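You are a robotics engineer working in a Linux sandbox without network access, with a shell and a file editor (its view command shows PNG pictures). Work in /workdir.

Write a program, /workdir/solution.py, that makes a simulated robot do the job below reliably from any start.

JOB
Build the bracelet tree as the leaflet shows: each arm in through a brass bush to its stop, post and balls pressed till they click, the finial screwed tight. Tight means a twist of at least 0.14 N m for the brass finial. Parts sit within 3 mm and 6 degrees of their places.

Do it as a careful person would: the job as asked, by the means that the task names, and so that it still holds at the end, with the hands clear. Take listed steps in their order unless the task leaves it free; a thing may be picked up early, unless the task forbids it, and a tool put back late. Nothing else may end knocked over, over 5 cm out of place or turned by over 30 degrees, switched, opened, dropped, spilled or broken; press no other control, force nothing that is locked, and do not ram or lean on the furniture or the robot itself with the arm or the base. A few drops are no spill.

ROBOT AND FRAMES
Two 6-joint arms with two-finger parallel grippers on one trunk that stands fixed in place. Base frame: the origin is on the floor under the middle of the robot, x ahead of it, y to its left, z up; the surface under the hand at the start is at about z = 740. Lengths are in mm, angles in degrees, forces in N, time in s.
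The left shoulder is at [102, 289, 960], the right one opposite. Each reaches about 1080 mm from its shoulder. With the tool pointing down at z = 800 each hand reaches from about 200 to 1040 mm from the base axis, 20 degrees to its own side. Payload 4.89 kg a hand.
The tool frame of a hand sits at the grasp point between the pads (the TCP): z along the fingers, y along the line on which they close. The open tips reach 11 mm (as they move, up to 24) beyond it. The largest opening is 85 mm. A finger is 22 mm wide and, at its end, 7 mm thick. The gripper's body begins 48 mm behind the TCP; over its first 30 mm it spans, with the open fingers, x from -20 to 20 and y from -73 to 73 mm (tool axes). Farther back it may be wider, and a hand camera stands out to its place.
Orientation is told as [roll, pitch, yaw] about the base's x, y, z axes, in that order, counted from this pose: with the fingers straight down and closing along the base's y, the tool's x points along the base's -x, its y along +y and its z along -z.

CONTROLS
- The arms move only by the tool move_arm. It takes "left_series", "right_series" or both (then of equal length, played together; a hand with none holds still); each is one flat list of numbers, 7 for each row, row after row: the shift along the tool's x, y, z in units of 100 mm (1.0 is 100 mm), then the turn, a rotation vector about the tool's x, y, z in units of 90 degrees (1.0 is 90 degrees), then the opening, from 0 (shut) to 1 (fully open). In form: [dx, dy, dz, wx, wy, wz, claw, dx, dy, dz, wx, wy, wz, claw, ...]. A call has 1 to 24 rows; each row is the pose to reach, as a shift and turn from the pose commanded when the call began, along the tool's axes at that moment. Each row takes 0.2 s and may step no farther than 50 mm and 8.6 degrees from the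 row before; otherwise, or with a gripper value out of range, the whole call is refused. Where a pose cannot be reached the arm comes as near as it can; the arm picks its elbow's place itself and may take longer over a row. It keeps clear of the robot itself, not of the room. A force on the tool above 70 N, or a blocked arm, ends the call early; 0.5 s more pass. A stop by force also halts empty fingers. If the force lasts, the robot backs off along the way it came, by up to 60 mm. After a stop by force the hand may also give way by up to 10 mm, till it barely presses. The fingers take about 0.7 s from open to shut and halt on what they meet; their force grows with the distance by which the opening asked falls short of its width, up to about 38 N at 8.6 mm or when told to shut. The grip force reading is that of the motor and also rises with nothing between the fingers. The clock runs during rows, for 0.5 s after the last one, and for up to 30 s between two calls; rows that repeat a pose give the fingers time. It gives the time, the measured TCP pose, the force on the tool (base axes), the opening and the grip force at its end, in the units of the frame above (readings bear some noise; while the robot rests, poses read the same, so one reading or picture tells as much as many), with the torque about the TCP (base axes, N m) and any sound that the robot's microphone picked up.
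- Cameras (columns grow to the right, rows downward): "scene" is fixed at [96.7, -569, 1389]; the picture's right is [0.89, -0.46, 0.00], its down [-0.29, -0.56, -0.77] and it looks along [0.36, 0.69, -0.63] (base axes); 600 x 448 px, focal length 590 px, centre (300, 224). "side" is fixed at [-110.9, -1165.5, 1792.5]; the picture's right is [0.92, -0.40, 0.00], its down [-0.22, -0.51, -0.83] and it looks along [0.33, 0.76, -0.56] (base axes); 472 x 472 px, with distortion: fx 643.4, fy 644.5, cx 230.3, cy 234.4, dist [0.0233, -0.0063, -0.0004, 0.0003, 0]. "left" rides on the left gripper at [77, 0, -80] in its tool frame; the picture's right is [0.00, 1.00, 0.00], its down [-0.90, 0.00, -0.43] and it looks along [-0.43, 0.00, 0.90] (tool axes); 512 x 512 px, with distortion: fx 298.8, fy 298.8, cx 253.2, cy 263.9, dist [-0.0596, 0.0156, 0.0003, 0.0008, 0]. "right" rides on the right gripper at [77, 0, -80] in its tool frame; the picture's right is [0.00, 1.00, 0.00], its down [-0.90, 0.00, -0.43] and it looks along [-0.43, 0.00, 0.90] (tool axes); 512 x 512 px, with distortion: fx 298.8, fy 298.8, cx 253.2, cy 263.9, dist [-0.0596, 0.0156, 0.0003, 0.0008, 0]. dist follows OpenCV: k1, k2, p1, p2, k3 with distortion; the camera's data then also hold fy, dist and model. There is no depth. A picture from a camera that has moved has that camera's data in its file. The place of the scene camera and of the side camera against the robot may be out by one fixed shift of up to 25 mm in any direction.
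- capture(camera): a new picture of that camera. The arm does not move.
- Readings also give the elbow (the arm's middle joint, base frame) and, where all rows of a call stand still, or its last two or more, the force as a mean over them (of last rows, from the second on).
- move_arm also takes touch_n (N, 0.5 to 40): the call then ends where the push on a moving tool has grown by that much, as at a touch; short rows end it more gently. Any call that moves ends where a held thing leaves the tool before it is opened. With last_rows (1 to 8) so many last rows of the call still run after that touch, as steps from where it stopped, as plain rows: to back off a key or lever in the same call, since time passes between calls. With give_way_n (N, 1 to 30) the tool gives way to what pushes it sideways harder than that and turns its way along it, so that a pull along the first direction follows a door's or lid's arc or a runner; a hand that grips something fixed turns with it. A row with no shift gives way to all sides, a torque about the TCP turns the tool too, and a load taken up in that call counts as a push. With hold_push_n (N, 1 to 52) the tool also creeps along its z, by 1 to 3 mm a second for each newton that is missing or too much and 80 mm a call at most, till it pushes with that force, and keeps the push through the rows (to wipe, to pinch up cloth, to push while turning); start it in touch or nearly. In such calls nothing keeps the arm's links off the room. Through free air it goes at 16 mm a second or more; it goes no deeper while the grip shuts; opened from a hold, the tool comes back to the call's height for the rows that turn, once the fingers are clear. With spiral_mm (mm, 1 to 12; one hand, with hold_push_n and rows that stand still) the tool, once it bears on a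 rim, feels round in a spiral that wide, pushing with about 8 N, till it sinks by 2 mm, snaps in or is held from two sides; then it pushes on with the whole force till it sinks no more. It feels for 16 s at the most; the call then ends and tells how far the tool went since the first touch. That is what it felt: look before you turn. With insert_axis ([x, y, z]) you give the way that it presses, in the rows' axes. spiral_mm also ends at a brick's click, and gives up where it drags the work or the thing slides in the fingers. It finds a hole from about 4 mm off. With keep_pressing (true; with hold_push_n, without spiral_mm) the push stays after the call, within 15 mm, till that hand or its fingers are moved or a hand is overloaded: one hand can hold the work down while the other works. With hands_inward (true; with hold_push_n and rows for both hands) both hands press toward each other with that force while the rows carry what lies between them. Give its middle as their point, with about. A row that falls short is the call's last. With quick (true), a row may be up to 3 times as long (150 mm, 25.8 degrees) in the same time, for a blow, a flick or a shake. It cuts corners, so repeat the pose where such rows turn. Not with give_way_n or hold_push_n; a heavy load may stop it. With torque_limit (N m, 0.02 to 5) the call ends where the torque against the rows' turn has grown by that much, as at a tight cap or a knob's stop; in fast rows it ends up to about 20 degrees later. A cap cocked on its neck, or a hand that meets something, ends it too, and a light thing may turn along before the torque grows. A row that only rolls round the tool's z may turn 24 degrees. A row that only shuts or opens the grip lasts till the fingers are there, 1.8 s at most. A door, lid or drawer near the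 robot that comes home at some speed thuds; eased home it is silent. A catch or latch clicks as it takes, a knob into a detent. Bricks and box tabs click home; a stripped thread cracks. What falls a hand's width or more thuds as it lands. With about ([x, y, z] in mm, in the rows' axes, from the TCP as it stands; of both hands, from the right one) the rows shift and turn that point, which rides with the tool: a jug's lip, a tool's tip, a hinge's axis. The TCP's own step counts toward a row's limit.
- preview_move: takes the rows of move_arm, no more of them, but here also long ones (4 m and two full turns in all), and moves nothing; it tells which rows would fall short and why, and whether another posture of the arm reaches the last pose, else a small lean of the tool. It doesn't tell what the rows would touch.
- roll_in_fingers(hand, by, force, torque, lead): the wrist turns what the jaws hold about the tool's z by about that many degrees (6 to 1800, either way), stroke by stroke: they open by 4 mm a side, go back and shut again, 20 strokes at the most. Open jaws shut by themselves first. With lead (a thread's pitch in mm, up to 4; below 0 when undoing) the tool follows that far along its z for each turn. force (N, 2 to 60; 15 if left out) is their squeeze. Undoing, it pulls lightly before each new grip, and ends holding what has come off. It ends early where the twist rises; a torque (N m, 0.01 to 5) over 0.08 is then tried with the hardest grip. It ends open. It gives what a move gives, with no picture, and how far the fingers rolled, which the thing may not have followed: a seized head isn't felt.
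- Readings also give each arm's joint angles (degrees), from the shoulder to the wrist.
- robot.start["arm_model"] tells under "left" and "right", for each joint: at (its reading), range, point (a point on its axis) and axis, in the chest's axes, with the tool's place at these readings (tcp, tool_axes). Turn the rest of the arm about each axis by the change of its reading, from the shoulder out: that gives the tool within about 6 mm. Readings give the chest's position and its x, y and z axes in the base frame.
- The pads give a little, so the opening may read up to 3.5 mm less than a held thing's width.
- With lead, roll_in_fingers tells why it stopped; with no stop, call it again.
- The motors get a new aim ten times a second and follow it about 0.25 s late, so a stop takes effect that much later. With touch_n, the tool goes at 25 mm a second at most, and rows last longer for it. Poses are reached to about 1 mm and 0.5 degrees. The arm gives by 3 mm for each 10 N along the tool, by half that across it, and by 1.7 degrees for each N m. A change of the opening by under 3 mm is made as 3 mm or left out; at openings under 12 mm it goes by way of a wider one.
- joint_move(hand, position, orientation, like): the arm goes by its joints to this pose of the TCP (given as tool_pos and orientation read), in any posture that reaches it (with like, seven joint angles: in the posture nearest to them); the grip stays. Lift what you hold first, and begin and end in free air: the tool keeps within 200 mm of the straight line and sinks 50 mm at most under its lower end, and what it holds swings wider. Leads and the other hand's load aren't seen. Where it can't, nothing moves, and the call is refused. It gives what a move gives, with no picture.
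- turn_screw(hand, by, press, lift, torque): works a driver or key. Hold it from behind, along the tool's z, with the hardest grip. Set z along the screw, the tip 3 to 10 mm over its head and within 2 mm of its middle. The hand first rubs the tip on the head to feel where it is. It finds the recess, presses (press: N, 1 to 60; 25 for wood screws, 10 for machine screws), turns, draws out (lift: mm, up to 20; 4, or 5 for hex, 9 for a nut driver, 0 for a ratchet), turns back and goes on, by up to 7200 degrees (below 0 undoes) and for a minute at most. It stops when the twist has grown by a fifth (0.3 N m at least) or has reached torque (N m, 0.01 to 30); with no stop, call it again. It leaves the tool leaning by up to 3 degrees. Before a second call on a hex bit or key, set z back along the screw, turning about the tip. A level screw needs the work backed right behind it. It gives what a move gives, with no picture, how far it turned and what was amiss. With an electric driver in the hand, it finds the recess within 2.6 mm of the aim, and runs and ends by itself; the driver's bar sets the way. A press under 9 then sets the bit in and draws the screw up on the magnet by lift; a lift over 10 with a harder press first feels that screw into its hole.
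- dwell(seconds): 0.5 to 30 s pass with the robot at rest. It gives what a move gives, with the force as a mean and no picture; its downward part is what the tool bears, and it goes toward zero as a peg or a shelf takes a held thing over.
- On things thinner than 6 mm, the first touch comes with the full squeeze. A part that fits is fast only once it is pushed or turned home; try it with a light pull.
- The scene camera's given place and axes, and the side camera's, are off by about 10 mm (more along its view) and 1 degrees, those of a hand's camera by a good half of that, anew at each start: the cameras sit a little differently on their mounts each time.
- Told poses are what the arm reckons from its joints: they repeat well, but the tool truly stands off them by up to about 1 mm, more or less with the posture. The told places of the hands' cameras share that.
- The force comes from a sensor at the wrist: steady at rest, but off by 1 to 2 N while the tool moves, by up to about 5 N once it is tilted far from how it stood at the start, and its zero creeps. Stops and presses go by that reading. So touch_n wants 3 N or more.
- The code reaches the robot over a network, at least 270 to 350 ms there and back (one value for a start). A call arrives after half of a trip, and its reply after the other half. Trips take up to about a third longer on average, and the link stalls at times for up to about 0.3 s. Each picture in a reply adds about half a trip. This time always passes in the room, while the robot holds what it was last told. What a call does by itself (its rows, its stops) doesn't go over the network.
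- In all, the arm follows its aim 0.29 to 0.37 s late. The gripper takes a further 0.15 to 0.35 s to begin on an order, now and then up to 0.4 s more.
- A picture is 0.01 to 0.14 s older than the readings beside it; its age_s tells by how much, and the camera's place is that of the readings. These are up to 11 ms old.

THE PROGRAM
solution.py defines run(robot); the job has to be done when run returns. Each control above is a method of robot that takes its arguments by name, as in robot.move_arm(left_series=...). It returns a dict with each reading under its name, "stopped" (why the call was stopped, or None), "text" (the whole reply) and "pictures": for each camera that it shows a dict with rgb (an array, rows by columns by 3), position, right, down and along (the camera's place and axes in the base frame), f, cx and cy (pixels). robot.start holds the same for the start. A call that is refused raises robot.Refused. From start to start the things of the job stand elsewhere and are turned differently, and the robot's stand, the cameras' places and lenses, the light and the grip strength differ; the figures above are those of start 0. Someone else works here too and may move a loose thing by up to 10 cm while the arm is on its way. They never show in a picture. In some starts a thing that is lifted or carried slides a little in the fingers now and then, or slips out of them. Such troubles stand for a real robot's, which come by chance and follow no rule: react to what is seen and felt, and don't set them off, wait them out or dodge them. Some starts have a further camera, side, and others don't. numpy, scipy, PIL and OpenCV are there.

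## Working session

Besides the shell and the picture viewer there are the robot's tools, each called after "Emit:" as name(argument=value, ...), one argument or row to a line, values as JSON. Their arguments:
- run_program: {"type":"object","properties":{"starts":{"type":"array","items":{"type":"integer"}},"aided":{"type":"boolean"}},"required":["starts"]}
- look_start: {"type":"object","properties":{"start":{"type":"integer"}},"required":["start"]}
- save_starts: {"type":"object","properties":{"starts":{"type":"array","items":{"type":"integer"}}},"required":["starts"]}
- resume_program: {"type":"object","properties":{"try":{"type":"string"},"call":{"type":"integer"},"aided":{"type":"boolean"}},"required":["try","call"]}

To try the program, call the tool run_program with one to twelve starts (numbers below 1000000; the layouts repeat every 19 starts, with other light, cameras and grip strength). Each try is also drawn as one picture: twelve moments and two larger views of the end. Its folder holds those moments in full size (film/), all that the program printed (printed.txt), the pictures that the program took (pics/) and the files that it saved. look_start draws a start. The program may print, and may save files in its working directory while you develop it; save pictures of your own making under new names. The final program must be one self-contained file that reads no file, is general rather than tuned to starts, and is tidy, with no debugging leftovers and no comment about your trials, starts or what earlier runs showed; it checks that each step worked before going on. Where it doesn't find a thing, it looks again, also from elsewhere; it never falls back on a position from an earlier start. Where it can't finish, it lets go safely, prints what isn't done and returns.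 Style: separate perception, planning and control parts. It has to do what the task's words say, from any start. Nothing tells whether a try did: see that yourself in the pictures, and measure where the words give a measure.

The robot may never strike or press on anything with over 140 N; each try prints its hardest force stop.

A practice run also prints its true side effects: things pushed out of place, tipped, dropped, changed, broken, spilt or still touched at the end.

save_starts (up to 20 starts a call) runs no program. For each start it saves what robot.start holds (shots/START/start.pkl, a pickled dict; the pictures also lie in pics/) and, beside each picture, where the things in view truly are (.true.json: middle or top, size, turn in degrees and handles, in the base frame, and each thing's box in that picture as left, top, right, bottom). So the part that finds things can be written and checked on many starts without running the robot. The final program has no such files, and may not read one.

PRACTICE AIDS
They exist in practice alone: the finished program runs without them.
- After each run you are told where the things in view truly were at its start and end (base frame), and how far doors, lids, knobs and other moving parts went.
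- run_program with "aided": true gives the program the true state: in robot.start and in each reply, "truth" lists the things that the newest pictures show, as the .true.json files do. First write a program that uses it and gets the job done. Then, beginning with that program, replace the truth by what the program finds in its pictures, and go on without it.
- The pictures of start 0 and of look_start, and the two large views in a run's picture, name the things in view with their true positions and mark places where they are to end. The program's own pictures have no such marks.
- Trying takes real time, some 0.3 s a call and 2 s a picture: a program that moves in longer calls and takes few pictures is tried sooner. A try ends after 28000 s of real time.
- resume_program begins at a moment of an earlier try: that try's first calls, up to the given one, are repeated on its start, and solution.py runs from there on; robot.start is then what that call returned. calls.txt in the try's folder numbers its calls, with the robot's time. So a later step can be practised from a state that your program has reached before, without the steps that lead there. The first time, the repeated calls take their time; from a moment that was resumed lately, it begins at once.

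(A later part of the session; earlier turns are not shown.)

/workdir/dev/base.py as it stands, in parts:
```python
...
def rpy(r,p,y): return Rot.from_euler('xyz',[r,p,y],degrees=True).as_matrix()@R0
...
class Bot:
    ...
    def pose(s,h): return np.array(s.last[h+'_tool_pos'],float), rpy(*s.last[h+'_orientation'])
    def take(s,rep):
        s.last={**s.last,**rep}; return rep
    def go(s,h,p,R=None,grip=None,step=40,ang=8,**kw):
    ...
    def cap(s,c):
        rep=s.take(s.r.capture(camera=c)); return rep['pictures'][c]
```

```bash
cd /workdir && python3 -c "
import cv2,scipy,numpy;print(cv2.__version__,scipy.__version__,numpy.__version__,hasattr(cv2,'SIFT_create'))
import matplotlib" ; cat >> dev/base.py <<'E'
def unit(v): v=np.array(v,float); return v/np.linalg.norm(v)
def frame(z,x):
    z=unit(z); x=np.array(x,float); x=unit(x-z*(x@z)); return np.column_stack([x,np.cross(z,x),z])
CAMP=np.array([77,0,-80.]); CA=math.atan2(0.4312,0.9023)
CAMR=np.column_stack([[0,1,0],[-math.cos(CA),0,-math.sin(CA)],[-math.sin(CA),0,math.cos(CA)]])
def look(target,dist,az,el,roll=0):
    """camera looks at target along azimuth az, el degrees below level"""
    a,e=math.radians(az),math.radians(el)
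    al=np.array([math.cos(a)*math.cos(e),math.sin(a)*math.cos(e),-math.sin(e)])
    rt=np.array([-math.sin(a),math.cos(a),0]); dn=np.cross(al,rt)
    Rc=np.column_stack([rt,dn,al])@Rot.from_euler('z',roll,degrees=True).as_matrix()
    R=Rc@CAMR.T
    return np.array(target)-al*dist-R@CAMP,R
def ik(h,p,R):
    s=1 if h=='left' else -1
    base=np.array([60,420.*s,960]); z=R[:,2]; W=p-242*z; d=W-base; r=math.hypot(d[0],d[1])
    if r<135: return None
    phi=math.atan2(d[1],d[0])+s*math.asin(134/r)
    er=np.array([math.cos(phi),math.sin(phi),0]); el=np.array([-er[1],er[0],0])
    a=unit(np.cross(z,el)); w=d-100*a; u,v=w@er,w[2]; c=(u*u+v*v-425**2-392**2)/(2*425*392)
    if abs(c)>1: return None
    q3=math.acos(c); q2=math.atan2(u,v)-math.atan2(392*math.sin(q3),425+392*c)
    ta=math.atan2(a@er,a[2]); 
    if ta<-math.pi/2: ta+=2*math.pi
    q7=-s*math.atan2(np.cross(a,-R[:,0])@z,a@-R[:,0])
    return np.degrees([-s*phi,q2,q3,q2+q3+math.pi/2-ta,math.acos(-s*(z@el)),q7])
def snap(b,h,p,R,name=None,grip=None):
    q=ik(h,p,R)
    r=b.go(h,p,R,grip=grip); b.take(b.r.dwell(seconds=0.5))
    pp,RR=b.pose(h)
    print(name,'err',np.round(pp-p,1),round(np.degrees(Rot.from_matrix(RR.T@R).magnitude()),2),r['stopped'],None if q is None else np.round(q),b.last[h+'_joint angles'])
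    return shot(b,h,name)
def shot(b,c,name):
    pic=b.cap(c)
    if name: pickle.dump({'pic':pic,'rd':{k:v for k,v in b.last.items() if k not in('pictures','arm_model')}},open(name+'.pkl','wb'))
    return pic
E
cat > dev/e2.py <<'E'
def run(robot):
    b=Bot(robot)
    b.go('left',[400,520,1120],rpy(0,0,0))
    L=[745,174,860]
    i=0
    for (d,az,el,ro) in [(330,20,40,0),(330,30,45,50),(330,0,50,-50),(280,-15,45,0),(350,35,65,0),(300,10,60,80),(300,10,55,-70)]:
        snap(b,'right',*look(L,d,az,el,ro),f'cr{i}'); i+=1
    b.go('right',[450,-50,1100],rpy(0,0,0))
    i=0
    for (T,d,az,el,ro) in [([568,107,770],200,0,70,0),([568,107,770],200,60,70,0),([387,165,750],190,40,80,0),([387,165,750],190,90,60,0),
       ([355,-37,755],260,90,80,0),([250,-37,755],190,60,65,0),([470,-37,755],190,90,65,0),([480,-37,755],190,140,70,0),([355,-37,755],260,-80,65,0),([318,-161,760],190,0,70,0),([377,-201,760],170,30,55,0),([377,-201,760],170,110,60,0)]:
        p,R=look(T,d,az,el,ro)
        snap(b,'right',p,R,f'or{i}'); i+=1
    b.go('right',[400,-400,1100],rpy(0,0,0))
    i=0
    for (d,az,el,ro) in [(330,-20,40,0),(330,-30,45,50),(330,0,50,-50),(280,15,45,0),(350,-35,65,0),(300,-10,60,70),(300,-10,55,-80)]:
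        snap(b,'left',*look(L,d,az,el,ro),f'cl{i}'); i+=1
    b.go('left',[450,377,1050],rpy(0,0,0))
    i=0
    for (T,d,az,el,ro) in [([375,377,765],220,0,90,0),([375,377,765],220,-90,75,0),([375,300,765],190,80,60,0),([450,377,765],180,0,70,0),([300,377,765],180,-30,70,0)]:
        snap(b,'left',*look(T,d,az,el,ro),f'ol{i}'); i+=1
    b.go('left',[400,450,1100],rpy(0,0,0))
    b.go('right',[400,0,1000],rpy(0,0,0))
    snap(b,'left',*look([400,0,1060],330,-90,8,0),'g0')
    b.go('right',[400,0,1000],rpy(0,0,0),grip=0)
    b.take(robot.dwell(seconds=1.5));shot(b,'left','g1');shot(b,'right','g1r')
    b.go('right',[400,0,1000],rpy(0,0,90),grip=0)
    b.take(robot.dwell(seconds=0.5));shot(b,'left','g2')
    b.go('right',[400,0,1000],rpy(0,0,90),grip=0.35)
    b.take(robot.dwell(seconds=1.5));shot(b,'left','g3');shot(b,'right','g3r')
    b.go('right',[400,0,1000],rpy(0,0,90),grip=1)
    b.take(robot.dwell(seconds=1.5));shot(b,'left','g4');shot(b,'scene','g4s')
    b.go('right',[400,0,1000],rpy(0,0,-90),grip=0.55)
    b.take(robot.dwell(seconds=1.5));shot(b,'left','g5')
E
cat dev/base.py dev/e2.py > solution.py
```

```text
4.12.0 1.16.1 2.3.5 TrueTraceback (most recent call last):
  File "<string>", line 3, in <module>
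    import matplotlib
ModuleNotFoundError: No module named 'matplotlib'
```

Emit:
run_program(
  starts=[0],
)

```text
start 0: the program ran to its end; ended at 192 s after 120 calls; force stops 0; side effects: none; picture: runs/003_start0/film.png
truly, at the start (base frame, mm): weighted tree foot middle [568.0, 107.0, 755.0], turned 10.0 degrees; square collar middle [387.0, 165.0, 748.0], turned -68.0 degrees; cross arm middle [381.0, 460.0, 765.0], turned -94.0 degrees; cross arm middle [378.0, 418.0, 765.0], turned -94.0 degrees; cross arm middle [375.0, 377.0, 765.0], turned -94.0 degrees; cross arm middle [372.0, 336.0, 765.0], turned -94.0 degrees; cross arm middle [369.0, 293.0, 765.0], turned -94.0 degrees; tree post middle [355.0, -37.0, 755.0], turned -93.0 degrees; end ball middle [259.0, -121.0, 758.0], turned -99.0 degrees; end ball middle [249.0, -180.0, 758.0], turned -99.0 degrees; end ball middle [323.0, -131.0, 758.0], turned -99.0 degrees; end ball middle [313.0, -191.0, 758.0], turned -99.0 degrees; end ball middle [387.0, -142.0, 758.0], turned -99.0 degrees; brass finial middle [377.0, -201.0, 765.0], turned -99.0 degrees; arm rest board middle [381.0, 377.0, 752.0], turned -94.0 degrees; leaflet middle [767.0, 174.0, 873.0], turned -90.0 degrees
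truly, at the end (base frame, mm): weighted tree foot middle [568.0, 107.0, 755.0], turned 10.0 degrees; square collar middle [387.0, 165.0, 748.0], turned -68.0 degrees; cross arm middle [381.0, 460.0, 765.0], turned -94.0 degrees; cross arm middle [378.0, 418.0, 765.0], turned -94.0 degrees; cross arm middle [375.0, 377.0, 765.0], turned -94.0 degrees; cross arm middle [372.0, 336.0, 765.0], turned -94.0 degrees; cross arm middle [369.0, 293.0, 765.0], turned -94.0 degrees; tree post middle [355.0, -37.0, 755.0], turned -93.0 degrees; end ball middle [259.0, -121.0, 758.0], turned -99.0 degrees; end ball middle [249.0, -180.0, 758.0], turned -99.0 degrees; end ball middle [323.0, -131.0, 758.0], turned -99.0 degrees; end ball middle [313.0, -191.0, 758.0], turned -99.0 degrees; end ball middle [387.0, -142.0, 758.0], turned -99.0 degrees; brass finial middle [377.0, -201.0, 765.0], turned -99.0 degrees; knob board middle [318.0, -161.0, 747.0], turned -99.0 degrees; arm rest board middle [381.0, 377.0, 752.0], turned -94.0 degrees
01.0, 87.9, 8.0]
or3 err [-0.3  0.  -0.2] 0.37 None [ 47.  32.  97. 132.  87. -42.] [47.6, 31.8, 0.0, 96.9, 131.9, 87.3, -42.6]
or4 err [ 0.8 -0.5 -1.4] 0.4 None [ 43.  13. 109. 112. 101. -46.] [42.6, 13.1, 0.0, 109.4, 111.9, 101.1, -46.6]
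or5 err [-0.6  0.4  1.3] 0.41 None [ 45.   6. 132. 138.  90. -15.] [45.4, 5.9, 0.0, 132.2, 137.2, 90.1, -14.4]
or6 err [ 0.3 -0.1 -0.5] 0.25 None [ 29.  22. 111. 133.  90. -61.] [29.0, 21.5, 0.0, 111.5, 132.9, 90.4, -61.0]
or7 err [-0.1  0.6  0.3] 0.31 None [  31.   23.  111.  135.   95. -109.] [31.4, 22.6, 0.0, 110.3, 134.5, 95.1, -108.7]
or8 err [ 62.1 -14.2 -31.4] 69.31 None [ 40.   9. 116. 126.  90. 120.] [35.3, 15.0, 0.0, 115.5, 133.3, 92.1, -175.5]
or9 err [ 88.6 143.7  26.9] 149.29 None [ 22.  -1. 138. 131.  88.  22.] [35.6, 15.0, 0.0, 115.7, 133.6, 92.6, -175.2]
or10 err [ 39.8 188.3  45.4] 178.98 None [ 12.  -0. 147. 156.  87. -18.] [35.7, 15.0, 0.0, 115.7, 133.6, 92.6, -175.1]
or11 err [ 0.6 -0.6  0.5] 0.19 None [ 11.   2. 140. 141.  86. -99.] [11.0, 1.9, 0.0, 139.9, 141.2, 85.7, -99.1]
cl0 err [-0.  -0.4  0.7] 0.21 None [  3.   2. 114. 140.  83. -15.] [3.4, 2.0, 0.0, 114.0, 139.6, 83.1, -15.4]
cl1 err [-0.   0.5  0.9] 0.23 None [ 11.   4. 117. 153.  99. -64.] [10.5, 3.4, 0.0, 117.3, 153.0, 99.6, -64.3]
cl2 err [-0.3  0.  -0.9] 0.2 None [  1.   3. 112. 138.  71.  48.] [0.6, 3.2, 0.0, 112.2, 138.6, 70.9, 47.7]
cl3 err [-0.4 -0.4  0.4] 0.11 None [ 17.  16.  98. 131. 100.  30.] [16.6, 16.4, 0.0, 97.7, 130.8, 100.0, 30.1]
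cl4 err [ 0.5  0.3 -0.5] 0.34 None [  6.  21.  71.  92.  90. -29.] [6.5, 21.7, 0.0, 70.6, 91.6, 90.3, -28.3]
cl5 err [-0.1 -0.2  0.4] 0.11 None [ 22.  18.  94. 127. 118. -55.] [22.0, 18.3, 0.0, 93.8, 127.2, 117.6, -55.2]
cl6 err [-0.  -0.1 -0. ] 0.45 None [ -7.   8. 114. 143.  57.  61.] [-7.3, 7.5, 0.0, 114.3, 143.6, 56.9, 61.0]
ol0 err [-0.7  0.4  0.4] 0.06 None [-12.   5. 123. 103.  95. -11.] [-11.7, 5.0, 0.0, 123.2, 103.1, 95.0, -10.6]
ol1 err [ 1.  -0.6  0.3] 0.42 None [ -8. -14. 144. 132. 100. -98.] [-7.7, -13.3, 0.0, 143.5, 131.3, 100.6, -97.5]
ol2 err [-0.9  0.8 -0.3] 0.41 None [  3.  -7. 144. 137.  94.  83.] [2.6, -7.2, 0.0, 144.0, 137.4, 94.1, 82.4]
ol3 err [-0.5 -0.5  0.6] 0.32 None [-13.   5. 132. 132.  91. -13.] [-12.5, 4.4, 0.0, 132.5, 131.7, 91.3, -12.4]
ol4 err [ 0.6  0.5 -0.2] 0.34 None [-17. -21. 153. 128.  94. -47.] [-17.2, -20.9, 0.0, 152.9, 127.9, 94.0, -47.1]
g0 err [-0.8 -0.8 -0.5] 0.25 None [ -23.  -23.  119.   66.   40. -128.] [-23.0, -22.6, 0.0, 118.8, 65.4, 39.9, -127.8]
```

```bash
cd /workdir && cat > pm.py <<'E'
import sys,pickle
from PIL import Image, ImageDraw
# pm.py out cols rot scale dir names...
out=sys.argv[1]; cols=int(sys.argv[2]); rot=int(sys.argv[3]); sc=float(sys.argv[4]); d=sys.argv[5]; fs=sys.argv[6:]
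ims=[]
for f in fs:
    p=pickle.load(open(f'{d}/{f}.pkl','rb')); p=p.get('pic',p)
    im=Image.fromarray(p['rgb'])
    if im.width==512: im=im.rotate(rot)
    ims.append(im.resize((int(im.width*sc),int(im.height*sc)),Image.LANCZOS))
w=max(i.width for i in ims);h=max(i.height for i in ims)
W=Image.new('RGB',(w*cols,h*((len(ims)+cols-1)//cols)))
for i,im in enumerate(ims):
    ImageDraw.Draw(im).text((3,3),fs[i],fill=(255,255,0))
    W.paste(im,((i%cols)*w,(i//cols)*h))
W.save(out)
E
D=runs/003_start0; python3 pm.py v/a.png 4 180 0.9 $D or0 or2 or3 or4 or5 or6 or7 or11 ol0 ol1 ol2 ol3;  python3 pm.py v/b.png 3 180 1 $D g0 g1 g2 g3 g4 g5 g1r g3r g4s
```

```text
(no output)
```

View /workdir/v/a.png

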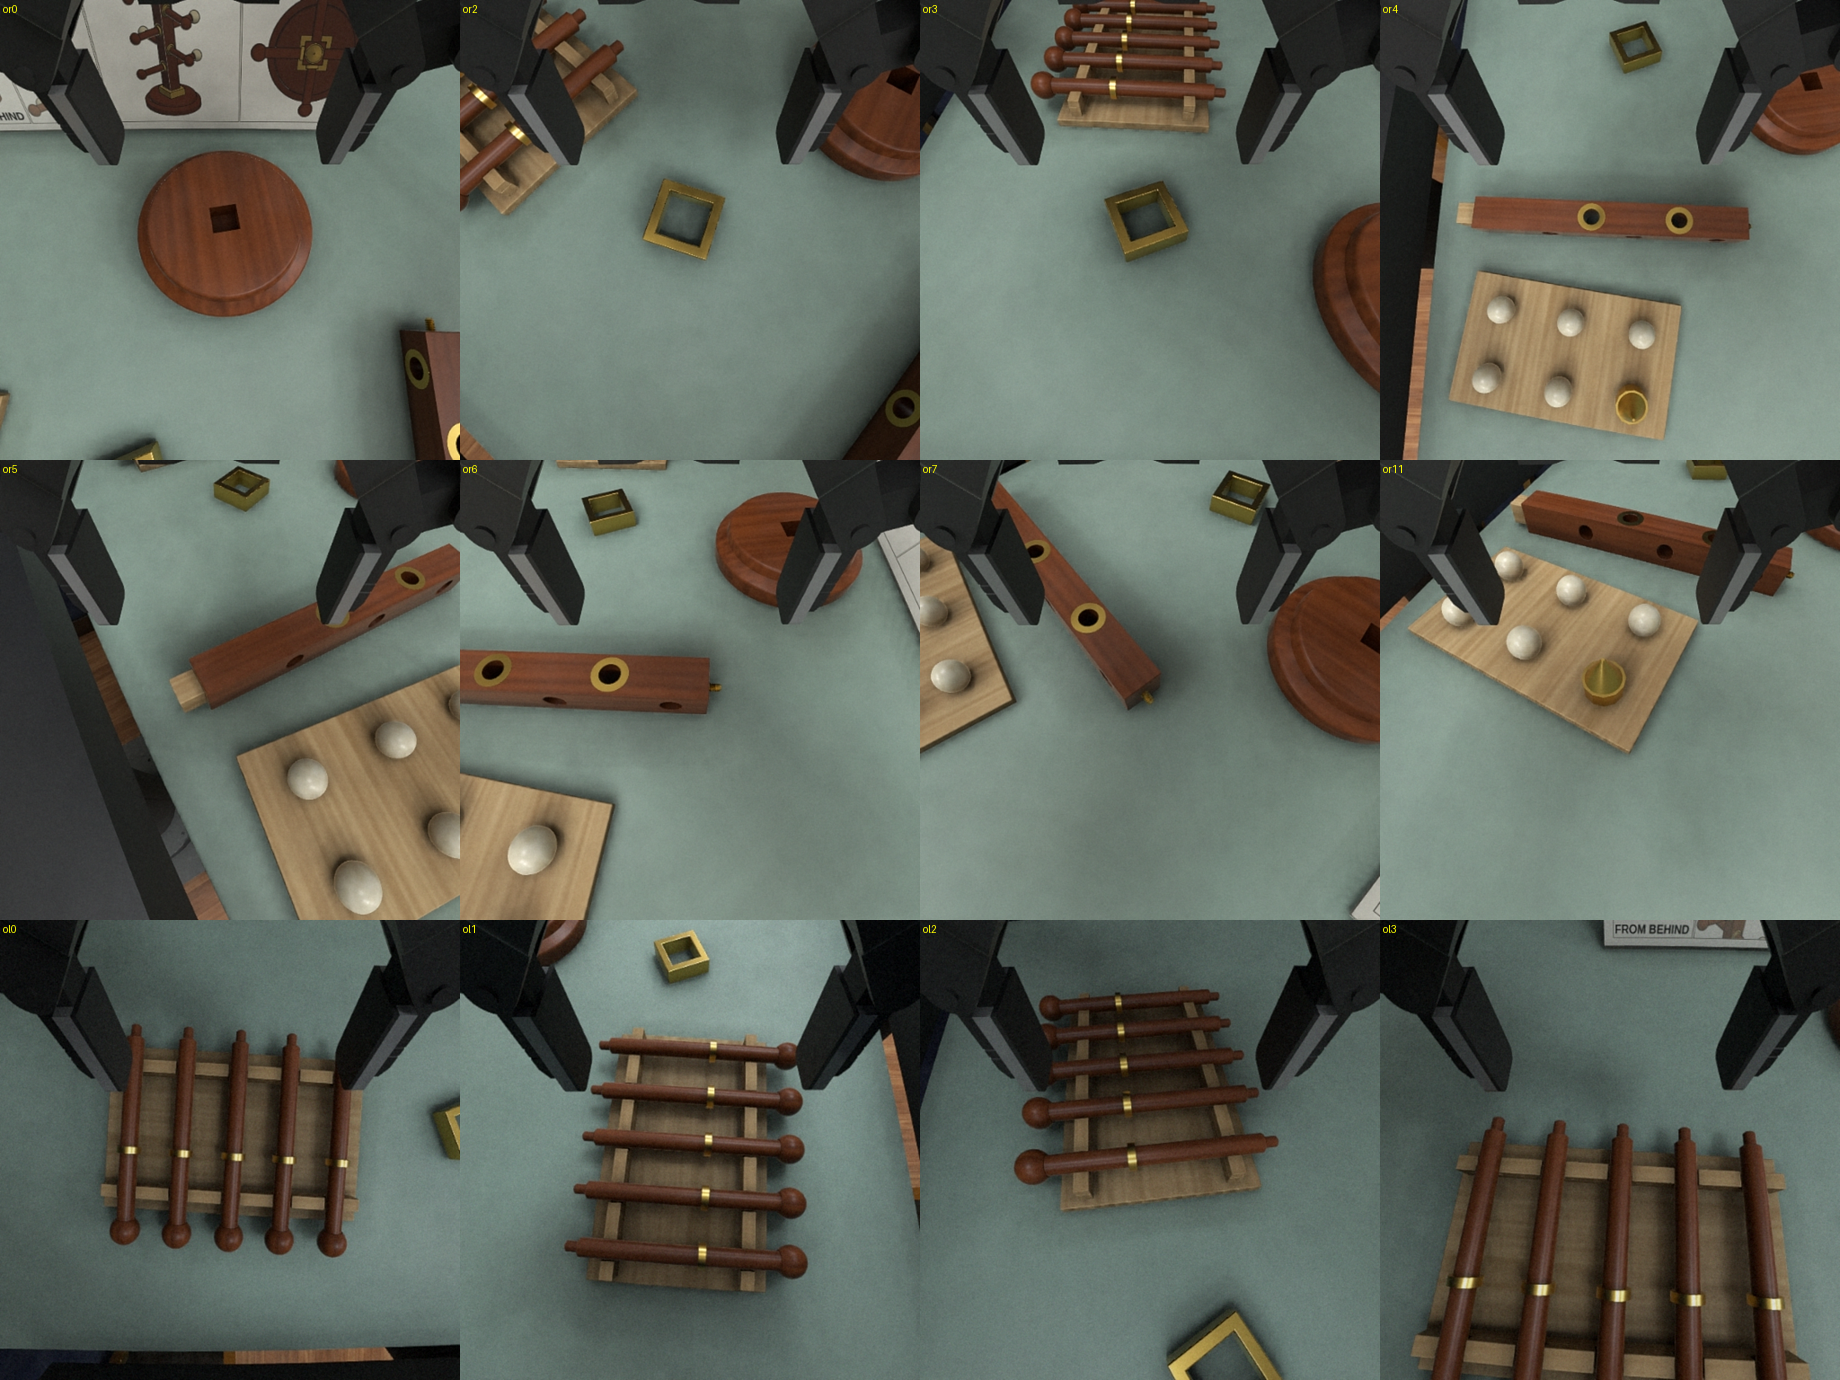

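View /workdir/v/b.png

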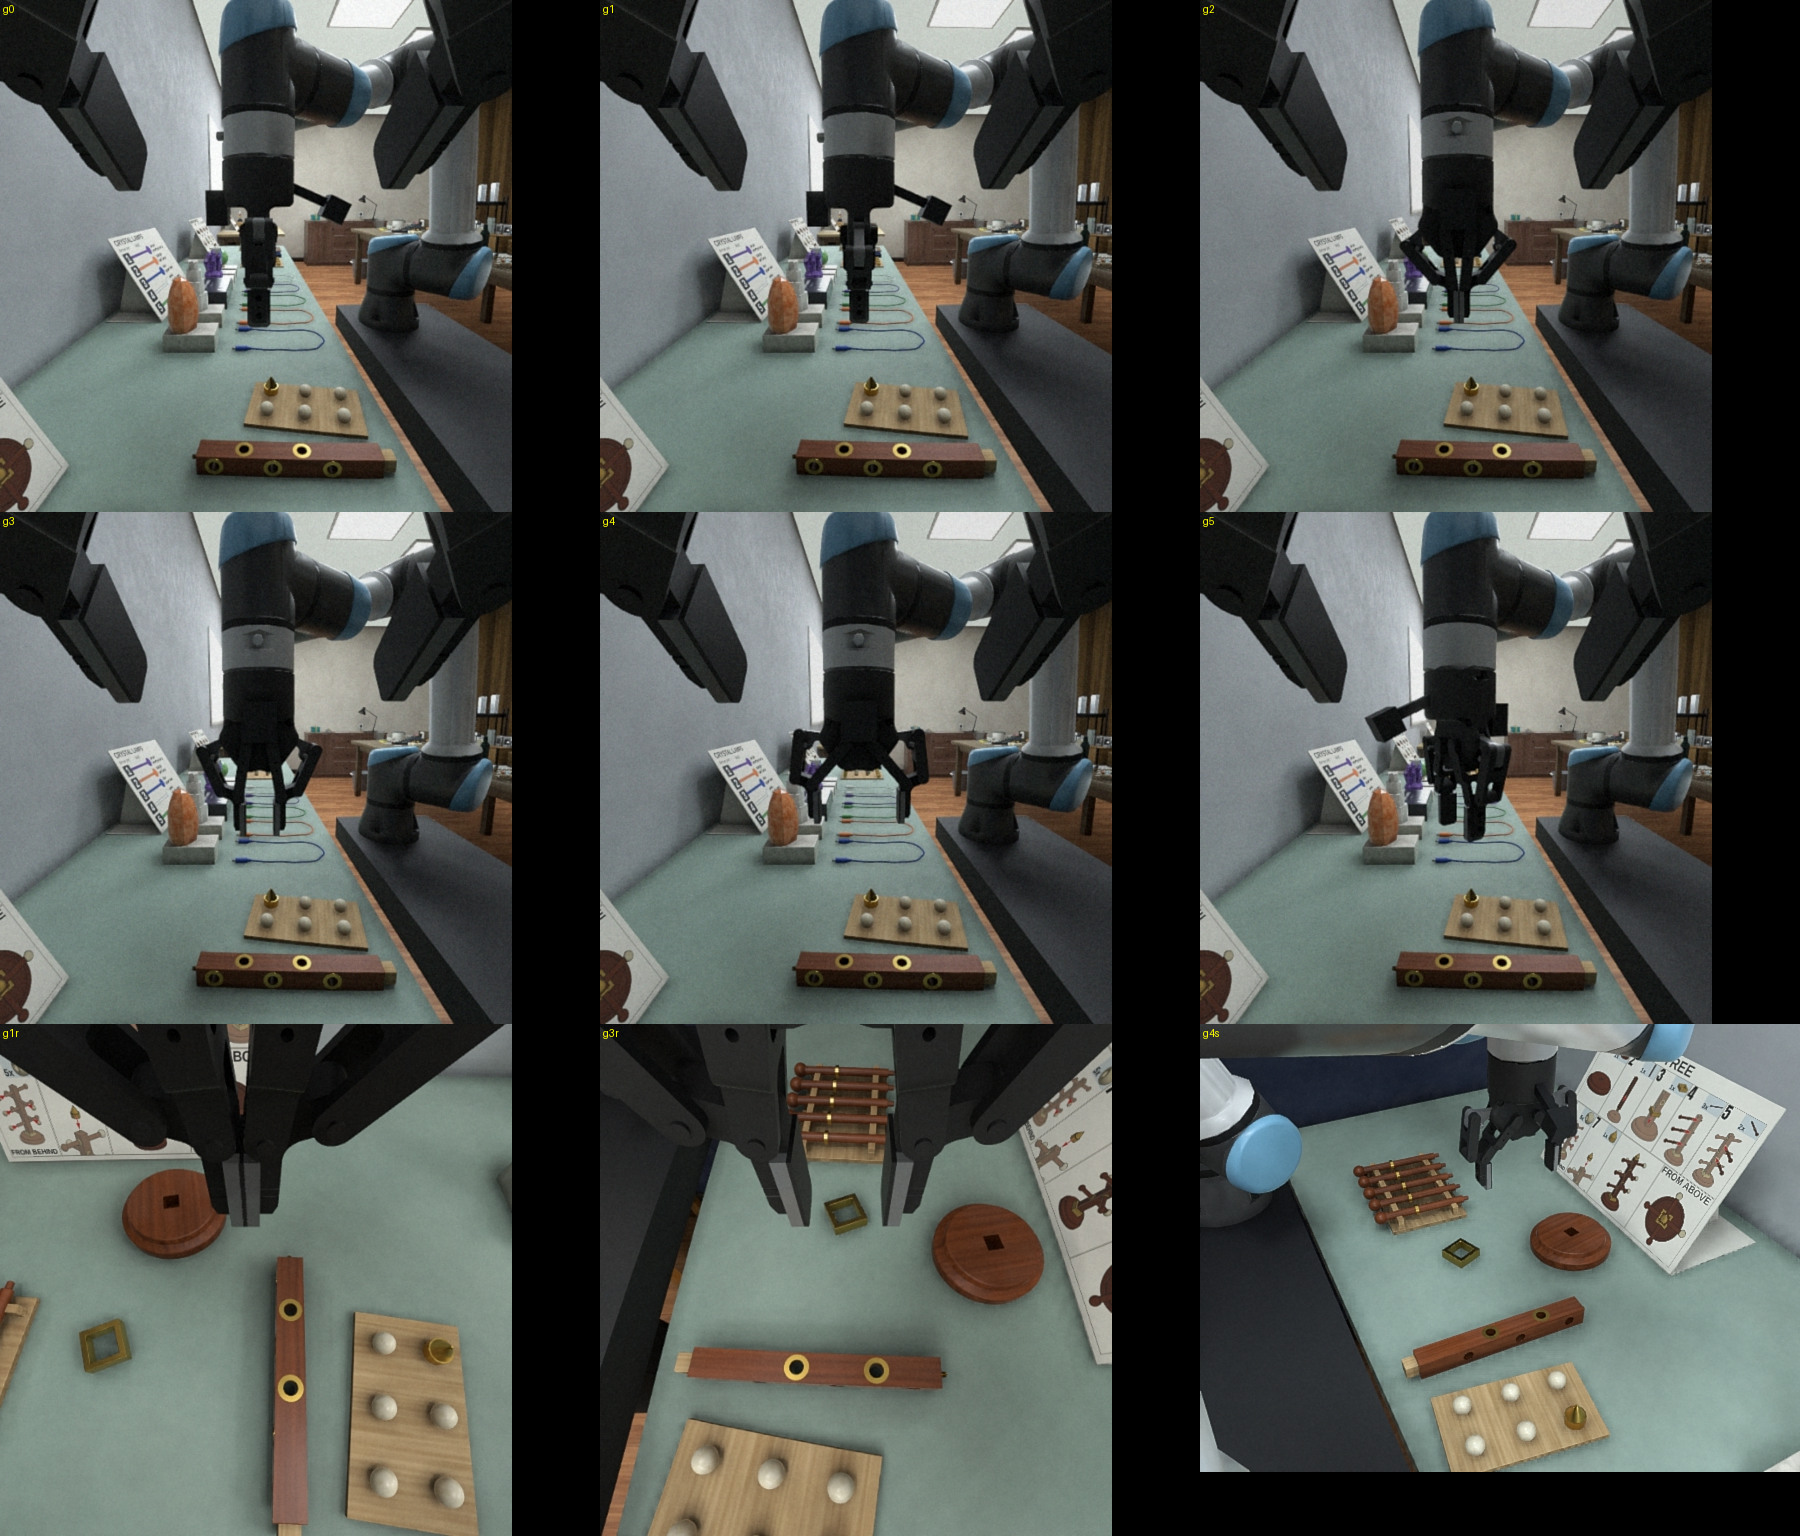

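```bash
cd /workdir && cat > dev/cal.py <<'E'
import pickle,numpy as np,cv2,itertools,time
from scipy.spatial.transform import Rotation as Rot
from scipy.optimize import least_squares
def load(d,n): return pickle.load(open(f'{d}/{n}.pkl','rb'))['pic']
class V:
    def __init__(s,pic,c=np.zeros(6)):
        s.pic=pic; s.rgb=pic['rgb']; s.p0=np.array(pic['position']); R=np.column_stack([pic['right'],pic['down'],pic['along']])
        u,_,vt=np.linalg.svd(R); s.R0=u@vt
        s.K=np.array([[pic['f'],0,pic['cx']],[0,pic.get('fy',pic['f']),pic['cy']],[0,0,1]]); s.d=np.array(pic.get('dist',[0]*5),float); s.set(c)
    def set(s,c):
        s.R=s.R0@Rot.from_rotvec(c[3:],degrees=True).as_matrix(); s.p=s.p0+s.R0@c[:3]
    def norm(s,uv): return cv2.undistortPoints(np.array(uv,float).reshape(-1,1,2),s.K,s.d).reshape(-1,2)
    def rays(s,uv):
        n=s.norm(uv); r=np.c_[n,np.ones(len(n))]@s.R.T; return r/np.linalg.norm(r,axis=1)[:,None]
    def proj(s,P):
        c=(np.array(P,float).reshape(-1,3)-s.p)@s.R
        return cv2.projectPoints(c,np.zeros(3),np.zeros(3),s.K,s.d)[0].reshape(-1,2)
def tracks(vs):
    sift=cv2.SIFT_create(contrastThreshold=0.015,enable_precise_upscale=True)
    F=[sift.detectAndCompute(cv2.cvtColor(v.rgb,cv2.COLOR_RGB2GRAY),None) for v in vs]
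    U=[np.array([k.pt for k in f[0]]) for f in F]; S=[np.array([k.size for k in f[0]]) for f in F]
    M=[]
    for i,j in itertools.combinations(range(len(vs)),2):
        m=[a for a,b in cv2.BFMatcher().knnMatch(F[i][1],F[j][1],k=2) if a.distance<0.8*b.distance]
        a=np.array([x.queryIdx for x in m]);b=np.array([x.trainIdx for x in m])
        ra,rb=vs[i].rays(U[i][a]),vs[j].rays(U[j][b]); n=np.cross(ra,rb); s=np.linalg.norm(n,axis=1)
        gap=np.abs(n@(vs[j].p-vs[i].p))/s
        ok=(gap<20)&(s>0.08)&(np.linalg.norm(U[i][a]-U[j][b],axis=1)>3)&(S[i][a]<12)
        M+=[((i,x),(j,y)) for x,y in zip(a[ok],b[ok])]
    return U,M
def solve(vs,U,M):
    I=np.array([[a[0],b[0]] for a,b in M])
    N=[np.c_[v.norm(u),np.ones(len(u))] for v,u in zip(vs,U)]
    A=np.array([N[a[0]][a[1]] for a,b in M]);B=np.array([N[b[0]][b[1]] for a,b in M])
    R0=np.array([v.R0 for v in vs]);P0=np.array([v.p0 for v in vs])
    def res(c):
        R=R0@Rot.from_rotvec(c[3:],degrees=True).as_matrix(); P=P0+R0@c[:3]
        a=np.einsum('nij,nj->ni',R[I[:,0]],A);b=np.einsum('nij,nj->ni',R[I[:,1]],B);t=P[I[:,1]]-P[I[:,0]]
        na=np.cross(t,a);nb=np.cross(t,b)
        return 300*np.sum(na*b,1)/np.sqrt(np.sum(na**2,1)+np.sum(nb**2,1))
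    c=np.zeros(6)
    for sc in(4,1,.4): c=least_squares(res,c,loss='cauchy',f_scale=sc).x
    r=res(c); return c,r,I
if __name__=='__main__':
  for h,ns in(('r',[f'cr{i}' for i in range(7)]),('r',[f'or{i}' for i in (0,1,2,3,4,5,6,7,11)]),('r',[f'cr{i}' for i in range(7)]+[f'or{i}' for i in (0,1,2,3,4,5,6,7,11)]),('l',[f'cl{i}' for i in range(7)]),('l',[f'ol{i}' for i in range(5)]),('l',[f'cl{i}' for i in range(7)]+[f'ol{i}' for i in range(5)])):
    vs=[V(load('runs/003_start0',n)) for n in ns]
    t=time.time();U,M=tracks(vs); c,r,I=solve(vs,U,M)
    print(h,len(M),np.round(c,2),np.median(abs(r)),np.mean(abs(r)<1),time.time()-t)
    if len(ns)==7: print([(i,j,int(((I[:,0]==i)&(I[:,1]==j)).sum()),float(np.round(np.median(r[(I[:,0]==i)&(I[:,1]==j)]),2))) for i,j in itertools.combinations(range(7),2)])
E
python3 dev/cal.py
```

```text
r 6218 [-4.5  -0.97 -0.17  0.36 -0.17  0.17] 0.1774244290570403 0.8364425860405275 0.9054429531097412
[(0, 1, 352, -0.08), (0, 2, 367, 0.16), (0, 3, 298, 0.1), (0, 4, 259, 0.01), (0, 5, 324, 0.03), (0, 6, 323, 0.1), (1, 2, 328, -0.04), (1, 3, 225, -0.08), (1, 4, 275, -0.01), (1, 5, 326, -0.14), (1, 6, 334, -0.11), (2, 3, 342, -0.04), (2, 4, 287, 0.09), (2, 5, 390, 0.03), (2, 6, 367, 0.05), (3, 4, 166, 0.04), (3, 5, 256, 0.08), (3, 6, 272, 0.07), (4, 5, 371, 0.01), (4, 6, 307, 0.02), (5, 6, 49, -12.66)]
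r 351 [-4.58 -1.51  0.18  0.32 -0.2   0.27] 2.8859566842164375 0.3561253561253561 0.5148544311523438
r 7343 [-4.59 -1.03 -0.2   0.36 -0.15  0.28] 0.21552305040025332 0.7746152798583685 1.6938092708587646
l 6538 [ 2.02  2.96  6.54  0.62 -0.14  0.42] 0.20998627033224368 0.8392474762924442 0.997838020324707
[(0, 1, 376, 0.06), (0, 2, 318, 0.04), (0, 3, 263, -0.06), (0, 4, 232, 0.0), (0, 5, 305, -0.09), (0, 6, 294, 0.05), (1, 2, 360, -0.08), (1, 3, 222, -0.11), (1, 4, 277, -0.16), (1, 5, 346, -0.23), (1, 6, 306, -0.05), (2, 3, 402, -0.07), (2, 4, 263, -0.02), (2, 5, 402, -0.04), (2, 6, 392, -0.07), (3, 4, 176, 0.05), (3, 5, 346, 0.02), (3, 6, 317, -0.13), (4, 5, 316, -0.0), (4, 6, 260, 0.09), (5, 6, 365, -0.1)]
l 406 [ 2.71  1.91  8.33  0.43 -0.39  0.24] 3.999374969711234 0.31773399014778325 0.34767723083496094
l 7090 [ 2.07  2.94  7.    0.62 -0.15  0.46] 0.23407952584547206 0.795345557122708 1.7500994205474854
```

```bash
cd /workdir && cat > dev/ortho.py <<'E'
import sys; sys.path.insert(0,'dev')
from cal import *
from PIL import Image, ImageDraw
def ortho(v,o,ex,ey,xr,yr,k=6,grid=10):
    xs=np.arange(xr[0],xr[1],1/k);ys=np.arange(yr[1],yr[0],-1/k)
    X,Y=np.meshgrid(xs,ys);P=np.array(o)+X[...,None]*np.array(ex)+Y[...,None]*np.array(ey)
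    uv=v.proj(P.reshape(-1,3)).reshape(X.shape+(2,)).astype(np.float32)
    im=Image.fromarray(cv2.remap(v.rgb,uv[...,0],uv[...,1],cv2.INTER_CUBIC)); d=ImageDraw.Draw(im)
    for x in range(int(np.ceil(xr[0]/grid))*grid,int(xr[1]),grid):
        for y in range(int(np.ceil(yr[0]/grid))*grid,int(yr[1]),grid):
            a,b=(x-xr[0])*k,(yr[1]-y)*k; d.line([a-2,b,a+2,b],fill=(0,255,255)); d.line([a,b-2,a,b+2],fill=(0,255,255))
        d.text(((x-xr[0])*k,0),str(x),fill=(255,255,0))
    for y in range(int(np.ceil(yr[0]/grid))*grid,int(yr[1]),grid): d.text((0,(yr[1]-y)*k),str(y),fill=(255,255,0))
    return im
def stack(rows,out):
    W=Image.new('RGB',(max(sum(i.width for i in r) for r in rows),sum(max(i.height for i in r) for r in rows)));y=0
    for r in rows:
        x=0
        for i in r: W.paste(i,(x,y));x+=i.width
        y+=max(i.height for i in r)
    W.save(out)
def ax(a): a=np.radians(a); return np.array([np.cos(a),np.sin(a),0]),np.array([-np.sin(a),np.cos(a),0])
if __name__=='__main__':
    cr=np.array([-4.59,-1.03,-0.2,0.36,-0.15,0.28]);cl=np.array([2.07,2.94,7.,0.62,-0.15,0.46]);D='runs/003_start0'
    R=lambda n:V(load(D,n),cr);L=lambda n:V(load(D,n),cl)
    stack([[ortho(R('or4'),[355,-37,770],*ax(-3),(-150,150),(-22,22))],
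      [ortho(R('or5'),[355,-37,766],*ax(-3),(-150,-100),(-22,22)),ortho(R('or6'),[355,-37,755],*ax(-3),(100,150),(-22,22)),ortho(R('or6'),[355,-37,770],*ax(-3),(-20,150),(-22,22))],
      [ortho(L('g0'),np.array([355,-37,755])+15*ax(-3)[1],ax(-3)[0],[0,0,1],(-150,150),(-22,22))],
      [ortho(L('ol1'),[375,377,765],*ax(-4),(-100,100),(-20,20)),ortho(R('or0'),[568,107,770],*ax(10),(-20,75),(-20,20))],
      [ortho(R('or2'),[387,165,756],*ax(22),(-30,30),(-30,30)),ortho(R('or3'),[387,165,756],*ax(22),(-30,30),(-30,30)),ortho(R('or11'),[377,-201,748],ax(20)[0],[0,0,1],(-30,30),(-15,45)),ortho(L('g0'),[377,-201,748],ax(0)[0],[0,0,1],(-80,30),(-15,45))]],'v/a.png')
    stack([[ortho(L('g1'),[400,0,1000],[-1,0,0],[0,0,1],(-70,110),(-30,300),3),ortho(L('g2'),[400,0,1000],[-1,0,0],[0,0,1],(-80,80),(-30,300),3),ortho(L('g4'),[400,0,1000],[-1,0,0],[0,0,1],(-80,80),(-30,300),3)]],'v/b.png')
E
python3 dev/ortho.py
```

```text
(no output)
```

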